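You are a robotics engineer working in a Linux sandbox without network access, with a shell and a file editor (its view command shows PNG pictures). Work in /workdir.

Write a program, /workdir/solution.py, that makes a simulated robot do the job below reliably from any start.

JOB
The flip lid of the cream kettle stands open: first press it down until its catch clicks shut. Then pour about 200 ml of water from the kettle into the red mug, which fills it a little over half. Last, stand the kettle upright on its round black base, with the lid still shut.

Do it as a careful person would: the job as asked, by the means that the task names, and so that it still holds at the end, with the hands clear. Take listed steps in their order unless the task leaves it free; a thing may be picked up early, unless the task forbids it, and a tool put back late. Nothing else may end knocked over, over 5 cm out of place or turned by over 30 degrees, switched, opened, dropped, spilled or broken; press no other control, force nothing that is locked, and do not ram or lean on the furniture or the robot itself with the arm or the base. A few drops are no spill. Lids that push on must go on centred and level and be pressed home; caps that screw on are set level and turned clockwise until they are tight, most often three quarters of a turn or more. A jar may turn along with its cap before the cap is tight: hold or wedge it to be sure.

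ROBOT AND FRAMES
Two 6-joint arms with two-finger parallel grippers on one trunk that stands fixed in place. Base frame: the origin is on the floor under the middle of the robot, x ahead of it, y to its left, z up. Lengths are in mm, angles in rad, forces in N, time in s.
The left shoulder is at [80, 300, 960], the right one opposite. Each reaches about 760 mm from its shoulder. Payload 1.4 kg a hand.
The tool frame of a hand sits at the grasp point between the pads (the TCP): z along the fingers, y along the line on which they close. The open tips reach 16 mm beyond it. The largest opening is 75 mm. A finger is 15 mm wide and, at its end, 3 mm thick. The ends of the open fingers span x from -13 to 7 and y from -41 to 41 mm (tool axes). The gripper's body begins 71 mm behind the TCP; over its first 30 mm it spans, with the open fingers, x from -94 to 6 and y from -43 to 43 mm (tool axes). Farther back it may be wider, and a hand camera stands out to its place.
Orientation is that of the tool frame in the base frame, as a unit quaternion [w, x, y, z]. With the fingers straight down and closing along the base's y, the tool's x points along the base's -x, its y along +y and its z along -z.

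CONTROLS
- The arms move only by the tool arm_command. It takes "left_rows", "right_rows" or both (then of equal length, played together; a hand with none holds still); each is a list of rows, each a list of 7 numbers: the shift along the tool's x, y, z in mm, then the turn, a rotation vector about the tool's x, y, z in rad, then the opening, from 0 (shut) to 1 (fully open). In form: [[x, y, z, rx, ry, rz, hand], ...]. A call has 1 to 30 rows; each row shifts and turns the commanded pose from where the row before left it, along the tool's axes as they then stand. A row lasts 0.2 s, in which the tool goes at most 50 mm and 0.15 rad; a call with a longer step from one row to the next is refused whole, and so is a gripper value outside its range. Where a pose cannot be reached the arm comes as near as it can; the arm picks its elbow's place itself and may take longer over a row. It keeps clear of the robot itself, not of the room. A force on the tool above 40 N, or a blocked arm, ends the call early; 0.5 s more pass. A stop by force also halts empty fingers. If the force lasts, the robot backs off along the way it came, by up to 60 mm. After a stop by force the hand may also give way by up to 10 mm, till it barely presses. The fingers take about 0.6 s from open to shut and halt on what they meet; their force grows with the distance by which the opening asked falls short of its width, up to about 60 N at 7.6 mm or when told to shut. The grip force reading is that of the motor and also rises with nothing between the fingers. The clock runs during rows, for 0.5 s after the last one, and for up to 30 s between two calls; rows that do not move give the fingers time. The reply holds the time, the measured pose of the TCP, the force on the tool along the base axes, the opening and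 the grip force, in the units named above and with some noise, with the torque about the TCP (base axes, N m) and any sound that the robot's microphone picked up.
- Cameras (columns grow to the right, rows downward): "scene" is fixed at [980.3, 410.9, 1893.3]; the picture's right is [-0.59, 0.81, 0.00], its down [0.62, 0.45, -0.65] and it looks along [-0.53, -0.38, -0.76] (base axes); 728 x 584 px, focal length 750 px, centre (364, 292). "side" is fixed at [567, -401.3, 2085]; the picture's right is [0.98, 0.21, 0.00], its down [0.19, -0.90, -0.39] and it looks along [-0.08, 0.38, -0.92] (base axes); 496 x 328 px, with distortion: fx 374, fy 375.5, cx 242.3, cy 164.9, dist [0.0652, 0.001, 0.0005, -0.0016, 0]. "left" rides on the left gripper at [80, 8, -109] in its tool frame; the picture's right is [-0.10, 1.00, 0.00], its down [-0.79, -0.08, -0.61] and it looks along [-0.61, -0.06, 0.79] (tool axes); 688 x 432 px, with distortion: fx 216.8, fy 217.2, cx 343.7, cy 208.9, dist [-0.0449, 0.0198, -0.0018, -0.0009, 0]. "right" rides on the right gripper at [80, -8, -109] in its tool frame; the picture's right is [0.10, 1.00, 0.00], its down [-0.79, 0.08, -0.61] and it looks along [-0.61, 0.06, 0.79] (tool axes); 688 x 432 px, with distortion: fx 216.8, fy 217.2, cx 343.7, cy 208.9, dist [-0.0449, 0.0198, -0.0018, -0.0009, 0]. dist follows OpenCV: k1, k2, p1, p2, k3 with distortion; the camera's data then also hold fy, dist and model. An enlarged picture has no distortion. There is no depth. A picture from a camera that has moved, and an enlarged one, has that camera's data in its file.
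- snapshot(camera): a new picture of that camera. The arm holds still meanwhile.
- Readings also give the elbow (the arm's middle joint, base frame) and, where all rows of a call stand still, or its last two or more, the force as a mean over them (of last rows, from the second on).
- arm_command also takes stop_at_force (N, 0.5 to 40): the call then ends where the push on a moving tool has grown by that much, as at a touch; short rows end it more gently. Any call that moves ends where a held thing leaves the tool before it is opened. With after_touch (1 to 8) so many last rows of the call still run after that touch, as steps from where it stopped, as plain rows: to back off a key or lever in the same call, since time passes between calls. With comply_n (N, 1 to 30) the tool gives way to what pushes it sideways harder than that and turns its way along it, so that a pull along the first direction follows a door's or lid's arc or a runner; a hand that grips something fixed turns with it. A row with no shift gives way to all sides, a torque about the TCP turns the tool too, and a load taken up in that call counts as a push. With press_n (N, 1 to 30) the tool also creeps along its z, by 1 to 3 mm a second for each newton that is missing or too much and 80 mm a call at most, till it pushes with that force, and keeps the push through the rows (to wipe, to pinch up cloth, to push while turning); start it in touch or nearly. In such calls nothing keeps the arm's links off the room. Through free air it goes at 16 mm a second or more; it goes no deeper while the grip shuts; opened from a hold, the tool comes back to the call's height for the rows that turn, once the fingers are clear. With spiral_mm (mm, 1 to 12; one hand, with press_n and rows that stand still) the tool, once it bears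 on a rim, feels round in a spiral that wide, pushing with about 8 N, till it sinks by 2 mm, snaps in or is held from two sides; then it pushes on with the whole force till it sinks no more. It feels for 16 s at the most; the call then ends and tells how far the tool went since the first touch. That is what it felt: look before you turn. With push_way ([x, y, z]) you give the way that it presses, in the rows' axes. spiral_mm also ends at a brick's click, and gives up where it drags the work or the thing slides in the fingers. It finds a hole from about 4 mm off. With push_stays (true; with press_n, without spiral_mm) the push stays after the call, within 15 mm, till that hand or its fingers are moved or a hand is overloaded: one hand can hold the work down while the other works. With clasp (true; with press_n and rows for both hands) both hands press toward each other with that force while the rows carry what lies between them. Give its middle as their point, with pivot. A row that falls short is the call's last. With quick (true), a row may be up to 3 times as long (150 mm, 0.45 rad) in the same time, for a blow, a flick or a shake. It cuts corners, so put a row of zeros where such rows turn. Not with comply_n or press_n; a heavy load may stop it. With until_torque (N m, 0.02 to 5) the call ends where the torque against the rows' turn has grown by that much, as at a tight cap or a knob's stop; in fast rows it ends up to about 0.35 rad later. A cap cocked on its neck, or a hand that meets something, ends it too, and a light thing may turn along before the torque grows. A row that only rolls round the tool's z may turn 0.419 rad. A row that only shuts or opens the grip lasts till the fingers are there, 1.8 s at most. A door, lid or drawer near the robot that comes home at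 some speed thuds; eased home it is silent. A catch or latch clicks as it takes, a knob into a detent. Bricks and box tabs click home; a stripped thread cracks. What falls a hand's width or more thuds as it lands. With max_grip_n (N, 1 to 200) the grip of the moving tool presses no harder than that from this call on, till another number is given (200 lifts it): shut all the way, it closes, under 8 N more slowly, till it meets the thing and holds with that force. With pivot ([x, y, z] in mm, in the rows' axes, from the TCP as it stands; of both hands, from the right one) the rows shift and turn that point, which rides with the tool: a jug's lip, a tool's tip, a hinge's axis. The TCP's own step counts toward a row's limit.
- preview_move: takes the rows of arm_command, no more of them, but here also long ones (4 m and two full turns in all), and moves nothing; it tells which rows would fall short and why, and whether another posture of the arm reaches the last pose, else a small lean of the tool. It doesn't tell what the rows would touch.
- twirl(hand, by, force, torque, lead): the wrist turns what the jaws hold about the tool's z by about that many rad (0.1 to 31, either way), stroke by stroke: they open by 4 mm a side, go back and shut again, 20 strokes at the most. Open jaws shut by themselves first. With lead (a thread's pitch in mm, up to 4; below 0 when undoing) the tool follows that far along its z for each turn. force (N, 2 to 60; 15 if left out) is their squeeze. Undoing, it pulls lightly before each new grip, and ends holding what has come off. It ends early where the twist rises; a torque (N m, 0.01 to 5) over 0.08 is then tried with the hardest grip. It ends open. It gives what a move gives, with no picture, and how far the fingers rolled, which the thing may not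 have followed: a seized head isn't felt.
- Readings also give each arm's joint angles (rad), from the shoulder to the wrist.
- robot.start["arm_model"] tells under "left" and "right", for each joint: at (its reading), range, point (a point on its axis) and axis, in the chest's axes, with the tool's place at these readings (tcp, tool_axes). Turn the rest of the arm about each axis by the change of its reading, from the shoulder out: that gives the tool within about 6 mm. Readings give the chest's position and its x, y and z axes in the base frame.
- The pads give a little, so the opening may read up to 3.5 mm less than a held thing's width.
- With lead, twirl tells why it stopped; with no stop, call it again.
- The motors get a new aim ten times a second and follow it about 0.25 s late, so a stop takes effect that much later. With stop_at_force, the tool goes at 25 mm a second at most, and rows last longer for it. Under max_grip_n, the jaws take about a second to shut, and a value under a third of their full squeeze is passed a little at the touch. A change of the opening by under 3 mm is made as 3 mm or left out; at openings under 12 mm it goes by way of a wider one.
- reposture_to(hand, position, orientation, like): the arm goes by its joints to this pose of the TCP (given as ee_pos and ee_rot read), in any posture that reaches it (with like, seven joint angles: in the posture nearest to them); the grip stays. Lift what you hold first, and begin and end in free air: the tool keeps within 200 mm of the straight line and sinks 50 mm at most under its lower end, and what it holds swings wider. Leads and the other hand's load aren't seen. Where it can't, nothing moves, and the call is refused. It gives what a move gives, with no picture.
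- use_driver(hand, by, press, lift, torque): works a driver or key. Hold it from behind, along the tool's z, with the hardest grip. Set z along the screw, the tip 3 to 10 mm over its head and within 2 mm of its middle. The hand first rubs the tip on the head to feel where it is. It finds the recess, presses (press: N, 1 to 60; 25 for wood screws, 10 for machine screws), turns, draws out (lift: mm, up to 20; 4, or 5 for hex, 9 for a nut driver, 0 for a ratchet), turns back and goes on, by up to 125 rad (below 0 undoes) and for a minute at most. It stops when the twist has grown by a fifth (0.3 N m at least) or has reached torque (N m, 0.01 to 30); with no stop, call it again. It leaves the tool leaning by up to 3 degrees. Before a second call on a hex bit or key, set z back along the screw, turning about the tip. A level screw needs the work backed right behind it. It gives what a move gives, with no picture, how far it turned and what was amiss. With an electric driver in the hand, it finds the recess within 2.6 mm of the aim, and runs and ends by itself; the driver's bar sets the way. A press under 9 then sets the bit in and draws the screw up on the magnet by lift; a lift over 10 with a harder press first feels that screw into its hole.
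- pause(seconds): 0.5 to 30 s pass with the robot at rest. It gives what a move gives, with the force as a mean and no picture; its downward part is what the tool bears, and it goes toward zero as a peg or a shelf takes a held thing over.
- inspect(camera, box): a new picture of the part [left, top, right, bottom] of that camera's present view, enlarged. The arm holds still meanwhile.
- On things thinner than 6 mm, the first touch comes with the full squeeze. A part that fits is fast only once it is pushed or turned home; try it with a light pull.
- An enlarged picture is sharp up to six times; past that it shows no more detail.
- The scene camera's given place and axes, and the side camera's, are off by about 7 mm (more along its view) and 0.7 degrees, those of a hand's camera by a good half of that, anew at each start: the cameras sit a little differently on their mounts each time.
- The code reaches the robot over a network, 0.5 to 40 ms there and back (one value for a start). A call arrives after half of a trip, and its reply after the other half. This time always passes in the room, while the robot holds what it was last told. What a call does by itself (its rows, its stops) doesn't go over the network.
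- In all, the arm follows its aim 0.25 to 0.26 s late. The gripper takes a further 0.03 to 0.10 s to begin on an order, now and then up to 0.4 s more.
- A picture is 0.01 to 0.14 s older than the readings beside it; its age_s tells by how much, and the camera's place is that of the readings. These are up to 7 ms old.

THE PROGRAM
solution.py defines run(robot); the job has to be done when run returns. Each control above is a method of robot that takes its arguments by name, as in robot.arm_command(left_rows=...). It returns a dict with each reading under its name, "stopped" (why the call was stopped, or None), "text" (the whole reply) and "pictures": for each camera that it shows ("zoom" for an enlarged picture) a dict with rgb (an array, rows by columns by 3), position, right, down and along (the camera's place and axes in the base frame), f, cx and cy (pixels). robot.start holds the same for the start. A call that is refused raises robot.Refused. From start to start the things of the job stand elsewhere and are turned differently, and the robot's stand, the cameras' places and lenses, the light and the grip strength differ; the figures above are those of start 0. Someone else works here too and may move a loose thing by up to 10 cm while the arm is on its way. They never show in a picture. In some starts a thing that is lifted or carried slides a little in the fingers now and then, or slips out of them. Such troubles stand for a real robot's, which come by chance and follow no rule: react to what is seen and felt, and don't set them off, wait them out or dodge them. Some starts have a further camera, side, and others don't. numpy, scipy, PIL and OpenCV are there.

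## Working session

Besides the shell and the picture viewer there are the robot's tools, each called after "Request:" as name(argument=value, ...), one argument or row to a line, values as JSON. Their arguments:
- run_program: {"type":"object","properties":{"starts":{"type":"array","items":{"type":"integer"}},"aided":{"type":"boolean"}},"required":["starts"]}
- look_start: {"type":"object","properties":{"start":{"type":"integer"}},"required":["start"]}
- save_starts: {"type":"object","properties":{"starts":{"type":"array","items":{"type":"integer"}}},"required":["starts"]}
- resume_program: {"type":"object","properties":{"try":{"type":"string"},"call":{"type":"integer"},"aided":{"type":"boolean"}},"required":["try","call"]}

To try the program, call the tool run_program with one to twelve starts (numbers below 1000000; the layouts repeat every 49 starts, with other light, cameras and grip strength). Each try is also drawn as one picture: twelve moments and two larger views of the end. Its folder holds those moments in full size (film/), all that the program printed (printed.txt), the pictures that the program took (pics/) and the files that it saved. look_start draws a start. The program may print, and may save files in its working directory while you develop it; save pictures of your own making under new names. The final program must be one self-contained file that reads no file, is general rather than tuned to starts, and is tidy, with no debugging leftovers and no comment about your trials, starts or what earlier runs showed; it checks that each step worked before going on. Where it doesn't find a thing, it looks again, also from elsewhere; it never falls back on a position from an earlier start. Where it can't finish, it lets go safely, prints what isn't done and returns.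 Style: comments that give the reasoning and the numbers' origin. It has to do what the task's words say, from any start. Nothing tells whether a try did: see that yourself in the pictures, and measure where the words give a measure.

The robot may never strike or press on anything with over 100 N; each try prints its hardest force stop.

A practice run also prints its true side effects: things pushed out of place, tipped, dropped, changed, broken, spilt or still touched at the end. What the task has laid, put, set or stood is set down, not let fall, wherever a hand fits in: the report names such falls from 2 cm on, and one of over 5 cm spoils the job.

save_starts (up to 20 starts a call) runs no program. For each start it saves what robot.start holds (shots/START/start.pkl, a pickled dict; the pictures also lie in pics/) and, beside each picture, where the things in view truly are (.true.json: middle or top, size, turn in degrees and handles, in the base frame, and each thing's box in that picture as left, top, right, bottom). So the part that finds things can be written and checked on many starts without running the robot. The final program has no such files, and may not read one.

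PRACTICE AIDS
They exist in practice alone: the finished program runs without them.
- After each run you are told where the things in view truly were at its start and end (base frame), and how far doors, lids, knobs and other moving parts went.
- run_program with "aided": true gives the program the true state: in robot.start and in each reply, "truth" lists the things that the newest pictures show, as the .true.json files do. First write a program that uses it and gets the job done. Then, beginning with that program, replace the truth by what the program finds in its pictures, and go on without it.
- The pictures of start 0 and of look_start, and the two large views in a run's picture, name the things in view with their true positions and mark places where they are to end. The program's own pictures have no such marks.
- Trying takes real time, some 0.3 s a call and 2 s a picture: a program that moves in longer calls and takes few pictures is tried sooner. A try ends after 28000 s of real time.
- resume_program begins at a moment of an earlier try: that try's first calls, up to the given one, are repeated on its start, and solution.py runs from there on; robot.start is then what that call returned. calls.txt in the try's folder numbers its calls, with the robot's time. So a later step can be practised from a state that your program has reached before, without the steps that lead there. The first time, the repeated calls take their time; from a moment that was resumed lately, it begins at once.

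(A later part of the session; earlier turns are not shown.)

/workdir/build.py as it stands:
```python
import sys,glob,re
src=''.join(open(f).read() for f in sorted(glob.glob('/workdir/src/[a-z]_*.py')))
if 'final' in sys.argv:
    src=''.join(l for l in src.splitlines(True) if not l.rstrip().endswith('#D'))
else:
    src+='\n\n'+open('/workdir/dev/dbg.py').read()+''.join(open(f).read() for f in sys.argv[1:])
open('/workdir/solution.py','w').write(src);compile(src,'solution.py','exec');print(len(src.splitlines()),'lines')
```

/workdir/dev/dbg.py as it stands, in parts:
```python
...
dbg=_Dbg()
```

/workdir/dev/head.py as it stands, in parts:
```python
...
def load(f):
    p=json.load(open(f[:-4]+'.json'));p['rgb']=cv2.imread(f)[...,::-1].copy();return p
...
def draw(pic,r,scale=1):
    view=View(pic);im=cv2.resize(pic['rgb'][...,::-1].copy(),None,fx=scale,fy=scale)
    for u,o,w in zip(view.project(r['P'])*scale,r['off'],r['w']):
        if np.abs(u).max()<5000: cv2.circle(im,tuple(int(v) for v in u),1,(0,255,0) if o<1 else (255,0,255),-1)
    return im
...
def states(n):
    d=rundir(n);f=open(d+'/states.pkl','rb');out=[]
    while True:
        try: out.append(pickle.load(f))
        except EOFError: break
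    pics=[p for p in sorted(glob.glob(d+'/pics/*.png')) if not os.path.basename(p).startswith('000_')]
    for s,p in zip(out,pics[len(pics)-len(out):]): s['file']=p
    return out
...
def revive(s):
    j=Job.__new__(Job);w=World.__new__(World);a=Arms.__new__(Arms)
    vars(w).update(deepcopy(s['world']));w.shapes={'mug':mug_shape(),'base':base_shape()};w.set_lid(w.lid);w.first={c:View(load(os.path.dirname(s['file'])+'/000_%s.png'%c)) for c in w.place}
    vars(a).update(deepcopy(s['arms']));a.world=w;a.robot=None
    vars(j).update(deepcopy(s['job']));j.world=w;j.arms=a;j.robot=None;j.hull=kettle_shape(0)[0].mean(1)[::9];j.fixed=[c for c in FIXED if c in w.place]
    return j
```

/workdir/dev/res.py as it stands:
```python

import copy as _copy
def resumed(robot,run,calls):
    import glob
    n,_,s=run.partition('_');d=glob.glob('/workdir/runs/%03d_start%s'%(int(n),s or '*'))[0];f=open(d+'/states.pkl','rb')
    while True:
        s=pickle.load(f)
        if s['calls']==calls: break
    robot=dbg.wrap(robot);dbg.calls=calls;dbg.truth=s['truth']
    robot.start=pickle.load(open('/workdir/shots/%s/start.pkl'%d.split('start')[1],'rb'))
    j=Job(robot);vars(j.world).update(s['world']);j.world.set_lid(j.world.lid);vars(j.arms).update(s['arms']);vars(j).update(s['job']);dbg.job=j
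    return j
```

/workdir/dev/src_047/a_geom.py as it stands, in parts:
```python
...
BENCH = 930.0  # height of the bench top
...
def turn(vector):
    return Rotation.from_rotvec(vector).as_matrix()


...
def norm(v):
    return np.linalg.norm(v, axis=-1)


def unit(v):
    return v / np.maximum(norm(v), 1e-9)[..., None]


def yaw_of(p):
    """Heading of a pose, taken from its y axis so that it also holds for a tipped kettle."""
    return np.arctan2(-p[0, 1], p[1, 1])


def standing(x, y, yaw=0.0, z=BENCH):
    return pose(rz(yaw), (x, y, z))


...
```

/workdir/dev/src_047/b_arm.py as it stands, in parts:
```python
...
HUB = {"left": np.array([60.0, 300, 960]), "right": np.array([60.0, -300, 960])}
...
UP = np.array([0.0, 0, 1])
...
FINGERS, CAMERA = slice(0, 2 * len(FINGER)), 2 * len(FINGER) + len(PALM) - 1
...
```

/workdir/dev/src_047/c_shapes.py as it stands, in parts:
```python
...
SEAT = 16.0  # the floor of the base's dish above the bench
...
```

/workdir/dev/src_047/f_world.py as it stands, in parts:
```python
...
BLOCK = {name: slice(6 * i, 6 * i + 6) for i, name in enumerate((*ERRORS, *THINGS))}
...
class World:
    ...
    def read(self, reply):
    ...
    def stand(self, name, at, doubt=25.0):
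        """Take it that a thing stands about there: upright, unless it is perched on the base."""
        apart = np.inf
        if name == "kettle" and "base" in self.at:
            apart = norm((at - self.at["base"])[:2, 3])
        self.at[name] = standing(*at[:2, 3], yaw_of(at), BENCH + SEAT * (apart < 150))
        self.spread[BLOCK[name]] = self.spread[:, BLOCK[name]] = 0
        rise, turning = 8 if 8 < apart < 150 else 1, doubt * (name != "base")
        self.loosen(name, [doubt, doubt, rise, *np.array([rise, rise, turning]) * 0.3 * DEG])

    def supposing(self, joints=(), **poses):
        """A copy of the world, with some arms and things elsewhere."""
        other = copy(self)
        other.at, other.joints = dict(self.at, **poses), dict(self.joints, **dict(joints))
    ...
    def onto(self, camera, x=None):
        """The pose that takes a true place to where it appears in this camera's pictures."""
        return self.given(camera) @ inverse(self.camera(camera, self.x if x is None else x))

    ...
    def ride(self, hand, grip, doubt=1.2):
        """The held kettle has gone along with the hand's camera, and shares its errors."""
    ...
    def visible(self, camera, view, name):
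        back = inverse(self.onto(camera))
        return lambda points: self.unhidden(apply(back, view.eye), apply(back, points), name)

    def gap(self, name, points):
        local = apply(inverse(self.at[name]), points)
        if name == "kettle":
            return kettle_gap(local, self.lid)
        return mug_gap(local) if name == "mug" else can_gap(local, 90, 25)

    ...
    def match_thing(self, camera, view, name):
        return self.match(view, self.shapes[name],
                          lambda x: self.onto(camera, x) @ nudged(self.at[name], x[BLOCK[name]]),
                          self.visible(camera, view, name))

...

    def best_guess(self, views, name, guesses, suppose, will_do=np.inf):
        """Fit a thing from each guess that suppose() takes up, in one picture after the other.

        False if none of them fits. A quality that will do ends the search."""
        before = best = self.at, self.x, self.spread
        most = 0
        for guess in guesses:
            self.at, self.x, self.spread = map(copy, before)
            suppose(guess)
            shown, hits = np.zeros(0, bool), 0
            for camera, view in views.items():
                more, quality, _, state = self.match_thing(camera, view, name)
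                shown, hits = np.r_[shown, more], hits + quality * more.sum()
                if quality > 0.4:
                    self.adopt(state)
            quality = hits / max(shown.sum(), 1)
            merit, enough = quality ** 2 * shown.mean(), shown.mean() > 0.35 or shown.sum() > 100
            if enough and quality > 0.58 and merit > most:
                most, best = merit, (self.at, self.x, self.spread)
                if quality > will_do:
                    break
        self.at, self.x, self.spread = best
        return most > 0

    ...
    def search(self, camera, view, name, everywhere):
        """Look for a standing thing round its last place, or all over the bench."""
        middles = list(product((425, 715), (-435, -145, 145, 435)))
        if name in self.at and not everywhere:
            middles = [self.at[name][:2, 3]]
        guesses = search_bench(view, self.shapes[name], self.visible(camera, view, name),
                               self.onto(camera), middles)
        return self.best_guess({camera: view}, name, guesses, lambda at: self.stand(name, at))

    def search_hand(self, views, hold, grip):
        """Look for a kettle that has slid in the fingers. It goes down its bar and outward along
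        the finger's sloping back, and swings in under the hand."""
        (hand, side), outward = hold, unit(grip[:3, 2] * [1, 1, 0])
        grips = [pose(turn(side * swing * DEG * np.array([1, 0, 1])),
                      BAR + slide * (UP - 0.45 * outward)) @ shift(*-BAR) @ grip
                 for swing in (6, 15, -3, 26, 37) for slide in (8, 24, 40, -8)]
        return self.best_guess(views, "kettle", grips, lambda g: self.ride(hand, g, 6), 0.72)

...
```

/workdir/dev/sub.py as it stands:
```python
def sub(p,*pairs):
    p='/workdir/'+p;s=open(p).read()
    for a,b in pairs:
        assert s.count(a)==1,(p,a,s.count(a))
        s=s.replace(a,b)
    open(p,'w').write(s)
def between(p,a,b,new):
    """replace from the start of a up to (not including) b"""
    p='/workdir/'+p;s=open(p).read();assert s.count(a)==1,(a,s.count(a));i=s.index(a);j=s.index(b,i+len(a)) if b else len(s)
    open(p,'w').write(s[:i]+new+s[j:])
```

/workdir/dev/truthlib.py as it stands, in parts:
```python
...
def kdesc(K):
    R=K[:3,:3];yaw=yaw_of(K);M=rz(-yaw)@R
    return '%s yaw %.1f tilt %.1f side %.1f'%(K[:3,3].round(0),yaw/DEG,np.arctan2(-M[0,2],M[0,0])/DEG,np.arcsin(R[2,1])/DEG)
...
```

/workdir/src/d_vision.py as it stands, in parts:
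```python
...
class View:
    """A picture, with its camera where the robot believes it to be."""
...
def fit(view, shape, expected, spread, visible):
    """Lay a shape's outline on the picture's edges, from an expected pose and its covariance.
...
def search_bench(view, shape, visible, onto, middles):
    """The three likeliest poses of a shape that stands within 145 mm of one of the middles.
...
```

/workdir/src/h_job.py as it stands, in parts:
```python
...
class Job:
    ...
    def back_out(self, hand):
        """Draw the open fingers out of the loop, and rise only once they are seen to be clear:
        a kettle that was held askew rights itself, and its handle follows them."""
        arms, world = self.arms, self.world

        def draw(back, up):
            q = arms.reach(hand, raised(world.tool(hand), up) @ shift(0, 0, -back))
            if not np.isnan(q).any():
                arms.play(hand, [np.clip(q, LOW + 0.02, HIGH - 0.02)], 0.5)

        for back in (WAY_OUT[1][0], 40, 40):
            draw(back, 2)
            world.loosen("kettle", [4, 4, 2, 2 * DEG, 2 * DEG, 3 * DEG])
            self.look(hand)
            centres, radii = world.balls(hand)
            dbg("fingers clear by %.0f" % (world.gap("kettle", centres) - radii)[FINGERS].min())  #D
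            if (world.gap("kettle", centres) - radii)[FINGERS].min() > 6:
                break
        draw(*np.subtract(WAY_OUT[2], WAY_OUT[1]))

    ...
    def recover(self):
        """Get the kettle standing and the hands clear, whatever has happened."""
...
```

View /workdir/v/a.png

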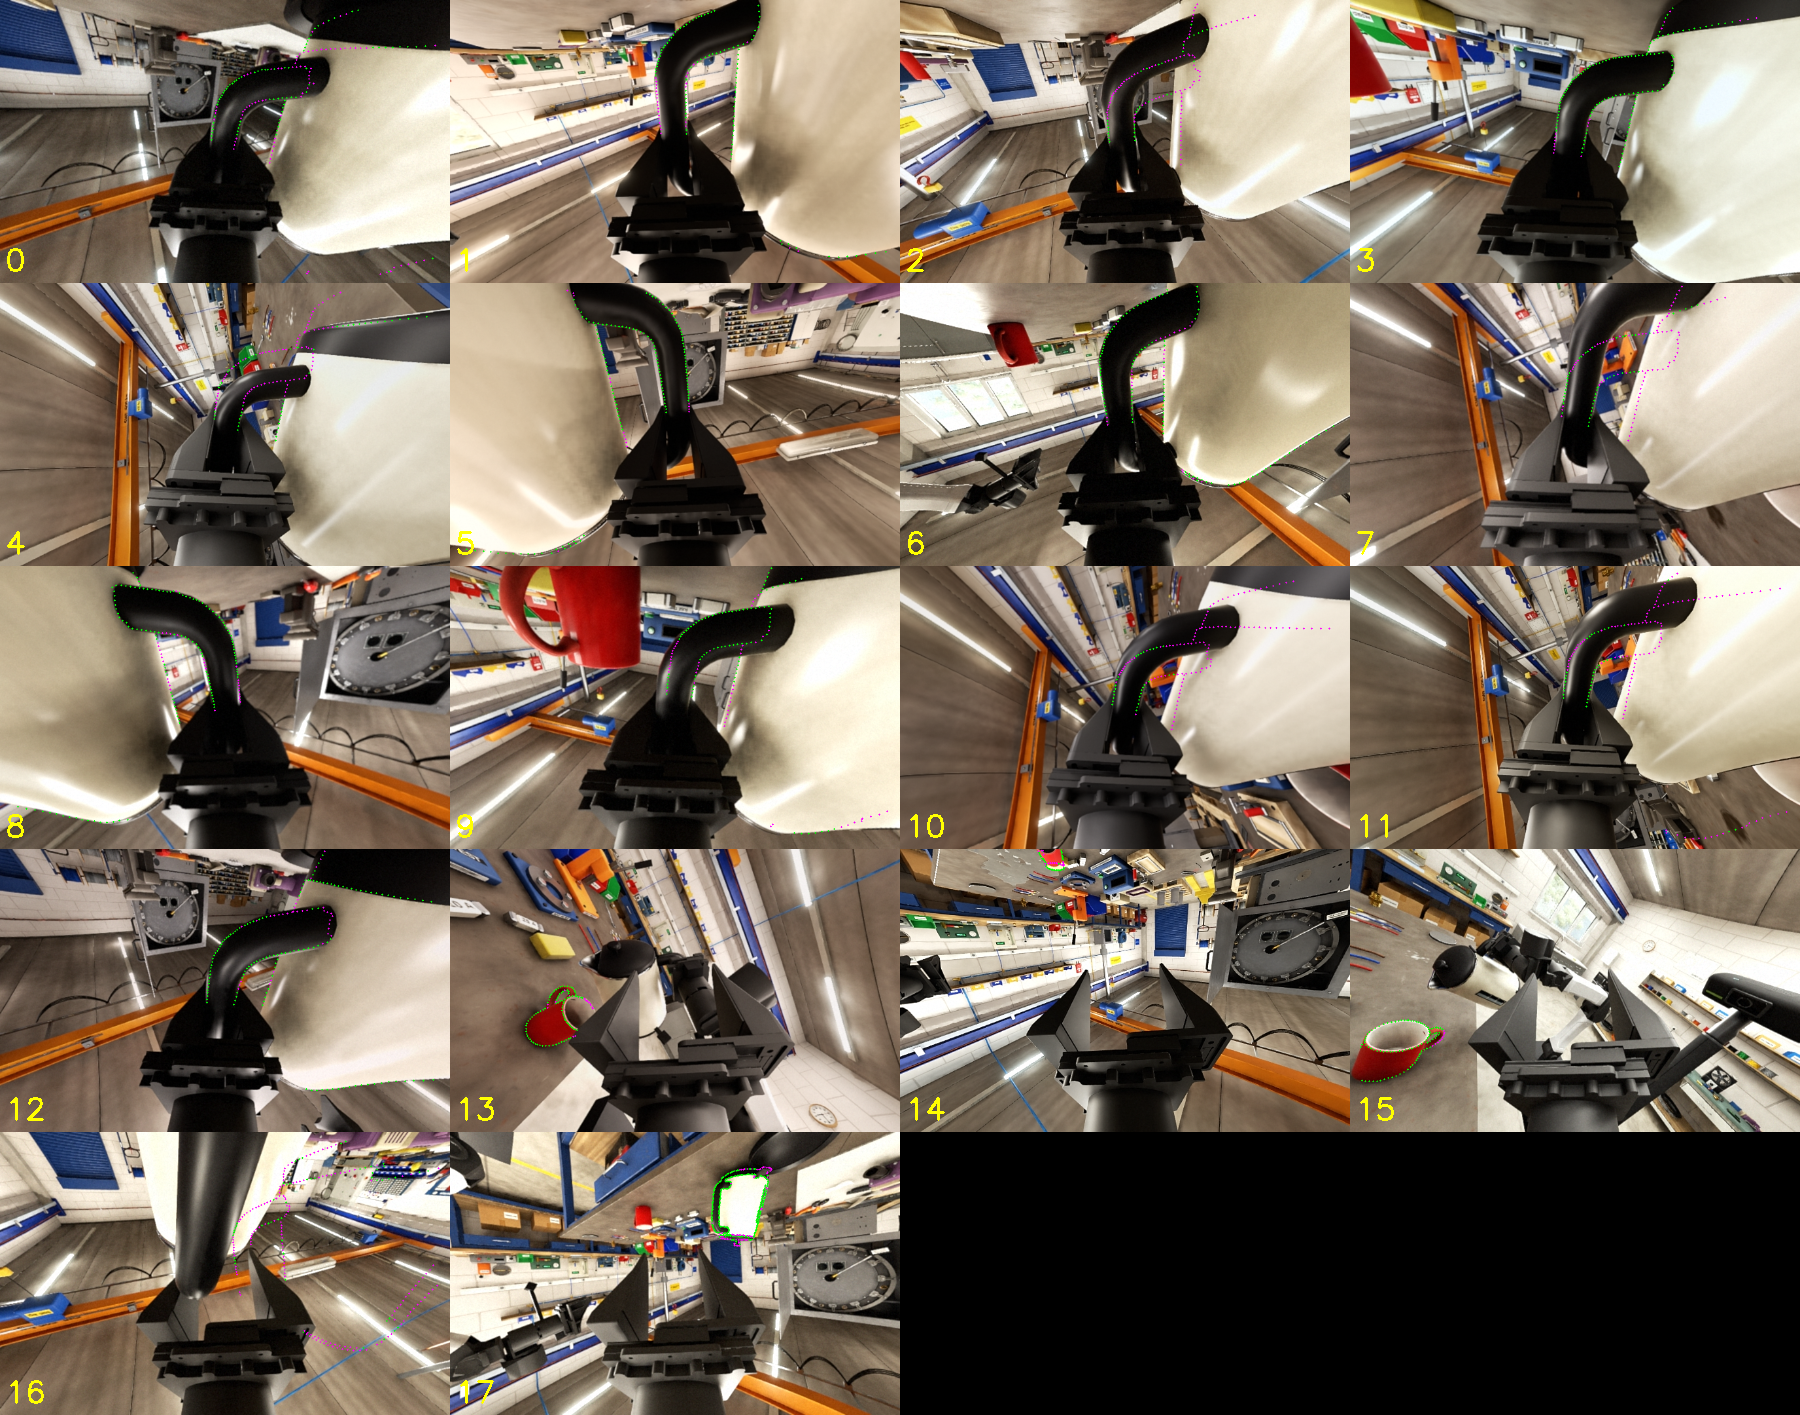

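```bash
cd /workdir && cat > dev/e.py <<'EOF'
exec(open('/workdir/dev/sub.py').read())
sub('src/f_world.py',('''        """Take it that a thing stands about there: upright, unless it is perched on the base."""
        apart = np.inf
        if name == "kettle" and "base" in self.at:
            apart = norm((at - self.at["base"])[:2, 3])
        self.at[name] = standing(*at[:2, 3], yaw_of(at), BENCH + SEAT * (apart < 150))
        self.spread[BLOCK[name]] = self.spread[:, BLOCK[name]] = 0
        rise, turning = 8 if 8 < apart < 150 else 1, doubt * (name != "base")
''','''        """Take it that a thing stands about there: upright, unless it is perched on the base."""
        away = np.array([np.inf, 0, 0])
        if name == "kettle" and "base" in self.at:
            away = (at - self.at["base"])[:3, 3] * [1, 1, 0]
        apart = norm(away)
        self.at[name] = standing(*at[:2, 3], yaw_of(at), BENCH + SEAT * (apart < 150))
        if 95 < apart < 150:  # one side is on the 25 mm rim, the other on the bench
            lean = np.cross(UP, unit(away)) * 25 / (apart - 13)
            self.at[name][:3, :3] = turn(lean) @ self.at[name][:3, :3]
        self.spread[BLOCK[name]] = self.spread[:, BLOCK[name]] = 0
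        rise, turning = 8 if 8 < apart < 150 else 1, doubt * (name != "base")
'''),
('''    def best_guess(self, views, name, guesses, suppose, will_do=np.inf):''','''    def best_guess(self, views, name, guesses, suppose, least=0.58, will_do=np.inf):'''),
('''        False if none of them fits. A quality that will do ends the search."""''','''        False if none has the least quality. One that will do ends the search."""'''),
('''enough and quality > 0.58 and''','''enough and quality > least and'''),
('''        return self.best_guess({camera: view}, name, guesses, lambda at: self.stand(name, at))
''','''        # A hand's camera looks level into the room, whose many edges fit anything by chance.
        return self.best_guess({camera: view}, name, guesses, lambda at: self.stand(name, at),
                               0.68 if camera in HUB else 0.58)
'''),
('''lambda g: self.ride(hand, g, 6), 0.72)''','''lambda g: self.ride(hand, g, 6), 0.58, 0.72)'''))
EOF
python dev/e.py; cat > dev/p1.py <<'EOF'
exec(open('/workdir/dev/head.py').read())
S=states('47_123')
ims=[]
for s in S:
  if s['calls'] in (237,238,240,244,245,252):
    j=revive(s);w=j.world;pic=load(s['file']);v=View(pic);c=s['camera']
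    w.at['kettle']=standing(624,295,-1)
    gs=search_bench(v,w.shapes['kettle'],w.visible(c,v,'kettle'),w.onto(c),[w.at['kettle'][:2,3]]);print([kdesc(g) for g in gs],w.at['base'][:3,3])
    r=w.search(c,v,'kettle',False);sh,q,su,_=w.match_thing(c,v,'kettle');print(s['calls'],c,r,kdesc(w.at['kettle']),sh.sum(),sh.mean().round(2),round(q,2))
    im=draw(pic,fit.last);im=cv2.resize(im,(600,int(600*im.shape[0]/im.shape[1])));im=np.pad(im,((0,490-im.shape[0]),(0,0),(0,0)));ims.append(im)
cv2.imwrite('v/a.png',np.vstack([np.hstack(ims[i:i+3]) for i in range(0,len(ims),3)]))
EOF
python dev/p1.py
```

```text
['[696. 159. 930.] yaw -108.0 tilt -0.0 side 0.0', '[676. 175. 930.] yaw -72.0 tilt -0.0 side 0.0', '[692. 159. 930.] yaw -96.0 tilt -0.0 side 0.0'] [596.31 298.87 931.37]
237 scene False [624. 295. 930.] yaw -57.3 tilt -0.0 side 0.0 200 0.49 0.13
['[692. 159. 930.] yaw 108.0 tilt -0.0 side 0.0', '[688. 155. 930.] yaw -156.0 tilt -0.0 side 0.0', '[688. 159. 930.] yaw 156.0 tilt -0.0 side 0.0'] [596.3  298.87 931.37]
238 side False [624. 295. 930.] yaw -57.3 tilt -0.0 side 0.0 230 0.91 0.25
['[664. 199. 930.] yaw -144.0 tilt -0.0 side 0.0', '[676. 179. 930.] yaw -156.0 tilt -0.0 side 0.0', '[748. 135. 930.] yaw 168.0 tilt -0.0 side 0.0'] [596.3  298.84 931.37]
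240 left False [624. 295. 930.] yaw -57.3 tilt -0.0 side 0.0 177 0.4 0.34
['[664. 175. 930.] yaw -144.0 tilt -0.0 side 0.0', '[664. 175. 930.] yaw 168.0 tilt -0.0 side 0.0', '[664. 175. 930.] yaw -72.0 tilt -0.0 side 0.0'] [596.29 298.74 931.39]
244 scene True [660. 181. 945.] yaw -160.4 tilt -2.0 side -11.7 319 1.0 0.71
['[620. 275. 930.] yaw -120.0 tilt -0.0 side 0.0', '[664. 291. 930.] yaw -132.0 tilt -0.0 side 0.0', '[668. 291. 930.] yaw 0.0 tilt -0.0 side 0.0'] [596.26 298.78 931.43]
245 side False [624. 295. 930.] yaw -57.3 tilt -0.0 side 0.0 275 1.0 0.3
['[668. 171. 930.] yaw -156.0 tilt -0.0 side 0.0', '[656. 183. 930.] yaw -144.0 tilt -0.0 side 0.0', '[668. 143. 930.] yaw -168.0 tilt -0.0 side 0.0'] [596.26 298.78 931.43]
252 left True [657. 180. 941.] yaw -161.4 tilt -0.3 side -12.2 364 1.0 0.81
```

```bash
cd /workdir && cat > dev/e.py <<'EOF'
exec(open('/workdir/dev/sub.py').read())
sub('src/h_job.py',('''            if (world.gap("kettle", centres) - radii)[FINGERS].min() > 6:
''','''            if "kettle" in self.seen and (world.gap("kettle", centres) - radii)[FINGERS].min() > 6:
'''))
EOF
python dev/e.py; cat > dev/x.py <<'EOF'
def finish_from(job,first):
    steps=[("finding the things", job.find_things), ("shutting the lid", job.shut_lid),("pouring", job.pour), ("standing the kettle on its base", job.put_on_base),("the last check", job.finish)][first:]
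    troubles=Setback,ValueError
    for _ in range(8):
        try:
            while steps:
                steps[0][1]();steps.pop(0)
            return print(f"Done: the mug holds about {job.water:.0f} ml.")
        except troubles as reason:
            print(f"Trouble with {steps[0][0]}: {reason}");dbg("SETBACK",reason)
        for _ in range(2):
            try: job.recover();break
            except troubles as reason: print("clear",reason);dbg("SETBACK clear",reason)
def run(robot):
    now=robot.start
    j=resumed(robot,'47_132',79)
    resting=j.world.joints['right']
    j.world.read(now);j.arms.command={'left':j.world.joints['left'],'right':resting}
    j.recover()
    finish_from(j,2)
EOF
python build.py dev/res.py dev/x.py
```

```text
1922 lines
```

Request:
resume_program(
  try="047_start132",
  call=81,
)

```text
start 132: the program ran to its end; ended at 303 s after 247 calls; force stops 0; side effects: none; picture: runs/052_start132/film.png
truly, at the start (base frame, mm): kettle lid middle [580.0, 16.0, 1186.0], turned to 81.8 degrees (shut 0.0, open 82.0); kettle middle [582.0, 38.0, 1028.0], turned -96.0 degrees; mug middle [538.0, -232.0, 977.0], turned -162.0 degrees; kettle base middle [545.0, 323.0, 941.0], turned 3.0 degrees; kettle switch middle [483.0, 24.0, 952.0], turned to 0.0 degrees (shut 0.0, open 14.0); assembly bench third drawer middle [556.0, 300.0, 762.0], slid to 0.0 (shut 0.0, open 379.0); bench sponge middle [650.0, -350.0, 945.0]
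truly, at the end (base frame, mm): kettle lid middle [550.0, 326.0, 1145.0], turned to -0.0 degrees (shut 0.0, open 82.0); kettle middle [564.0, 350.0, 1044.0], turned 62.0 degrees; mug middle [538.0, -232.0, 977.0], turned -162.0 degrees; kettle base middle [545.0, 323.0, 941.0], turned 3.0 degrees
truly, parts that move: kettle lid turns from 0 (shut) to 82 (open) degrees: 81.8 at the start, -0 to 81.8 on the way, -0 at the end; kettle switch turns from 0 (shut) to 14 (open) degrees: 0 at the start, 0 to 0 on the way, 0 at the end; assembly bench third drawer slides from 0 (shut) to 379 (open) mm: 0 at the start, 0 to 0 on the way, 0 at the end; drilling jig clamp turns from 0 (shut) to 90 (open) degrees: -0 at the start, -0 to -0 on the way, -0 at the end; impact driver spindle turns from 0 (shut) to 360 (open) degrees: -0 at the start, -0 to -0 on the way, -0 at the end; cordless drill pack right latch turns from 0 (shut) to 8 (open) degrees: -0 at the start, -0 to -0 on the way, -0 at the end; impact driver trigger slides from 0 (shut) to 8 (open) mm: -0 at the start, -0 to -0 on the way, -0 at the end; cordless drill trigger slides from 0 (shut) to 8 (open) mm: -0 at the start, -0 to -0 on the way, -0 at the end
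Done: the mug holds about 197 ml.
```

```bash
cd /workdir; cut -c1-210 runs/052_start132/dbg.txt | grep -v "pour [0-9]"; python build.py; (time OMP_NUM_THREADS=1 python dev/sim.py '[0]') 2>&1 | tail -12 | cut -c1-250
```

```text
80 109s set down 43 [1.] [0.8]
83 121s    dq [-0.1 -0.6  0.   1.2  0.9  0.6] model [0.  4.4 3.2 8.1 2.9 7.8] q [ 51.  30.  89. -15. -35.  13.]
87 122s carried [512. -10. 928.] yaw 106.2 tilt 0.0 side 0.4 off [ 1.8  0.4 -1.6 -0.1  0.4  1.2] grip [-1.2 -3.8  1.7 -0.2 -0.8 -0.9]
93 128s fingers clear by 18
94 129s let go [512.  -9. 929.] yaw 106.4 tilt 0.1 side 0.1
97 134s vantage 17 left
98 134s take ('right', -1) now 1.00 False
102 141s approach ['base', 'kettle'] [512.  -9. 929.] yaw 106.3 tilt 0.2 side 0.1
117 151s grasp w 20.2 slid -4 [512.  -8. 930.] yaw 105.7 tilt -0.0 side 0.1 grip [-0.7 -4.3 -0.9 -0.1 -1.   0.1]
120 158s    dq [ 0.   4.1  2.4  9.5 -2.3 -1.9] model [ 0.   3.2  3.2  8.1 -1.9 -1. ] q [ 2. -1. 93.  9. 67. 60.]
124 160s carried [ 374. -117. 1079.] yaw 149.6 tilt 65.8 side 1.4 off [ 4.5 -2.5 -6.3 -0.8  1.4 -0.4] grip [ 0.  -4.  -2.2 -0.2 -0.9  0.4]
124 160s vantage 18 left
260 237s poured left 197 197 [ 374. -113. 1060.] yaw 150.0 tilt 65.2 side 0.1 grip [-0.6 -4.3 -2.6 -0.2 -1.5  0.5]
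262 242s seat [ 163.6  441.9 -114.4]
262 242s base {('left', 1): np.float64(1.0), ('left', -1): np.float64(1.0), ('right', 1): np.float64(-36.16), ('right', -1): np.float64(-36.16)}
262 242s set down 58 [1.] [0.8]
264 250s    dq [ 0.1 -0.2 -0.2  1.1  0.5 -0.6] model [0.  3.7 2.9 9.  1.9 6.3] q [ 49.  24.  99. -22. -22.  10.]
268 252s carried [511.  -9. 928.] yaw 115.9 tilt -0.3 side 0.3 off [ 1.4  1.3 -2.  -0.4  0.2  0.9] grip [-0.5 -4.1 -0.9 -0.1 -1.6  0.4]
274 257s fingers clear by 17
275 258s let go [511.  -8. 928.] yaw 116.0 tilt 0.1 side 0.1
276 258s take ('left', -1) now 0.80 False
281 267s approach ['base', 'kettle'] [509.  -8. 928.] yaw 116.2 tilt 0.1 side 0.1
297 278s grasp w 20.2 slid -3 [510.  -8. 930.] yaw 115.9 tilt -0.2 side 0.2 grip [ 1.   0.4 -2.7  0.2 -1.5  0.4]
298 278s seat [ 23.5 337.3  16.1]
298 278s base {('left', 1): np.float64(1.0), ('left', -1): np.float64(1.0), ('right', 1): np.float64(-36.16), ('right', -1): np.float64(-36.16)}
300 285s    dq [ 0.5  0.2 -0.3  1.7  1.7  1.1] model [0.  3.2 2.4 4.3 2.3 6.1] q [ 26.  24.  91. -12. -54.  19.]
304 286s carried [532. 326. 945.] yaw 62.1 tilt -0.1 side 2.1 off [-1.3 -4.  -0.6  0.9  1.9  2.1] grip [ 0.9  1.4 -2.5 -0.4 -1.2 -0. ]
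304 286s seat [-0.6  5.   0.6]
306 286s seated? [-1.2  5.4 -1.4] lean 2.1 True
311 292s hop [533. 331. 944.] yaw 63.1 tilt -0.4 side 0.6 off [ 2.9 -3.7 -2.4 -0.1  0.7  0.8] grip [ 1.   1.5 -2.1 -0.3 -1.1 -0.2]
311 292s seat [-2.4 -0.2  2.4]
313 292s seated? [-2.9  0.3  1. ] lean 0.7 True
319 297s fingers clear by 21
320 298s let go [534. 331. 945.] yaw 62.3 tilt -0.4 side 0.1
323 302s end [-3.6 -0.1  0.3] [534. 331. 946.] yaw 62.4 tilt -0.4 side 0.2
325 302s seated? [-3.6  0.5  0.5] lean 0.6 False
326 302s lid edges 47 4
1890 lines
39 failed 0 {'grasp': np.float64(1.59), 'spin': np.float64(0.95), 'carry': np.float64(2.59), 'look': np.float64(32.56)} t 3

real	0m57.812s
user	1m45.500s
sys	0m6.602s
```

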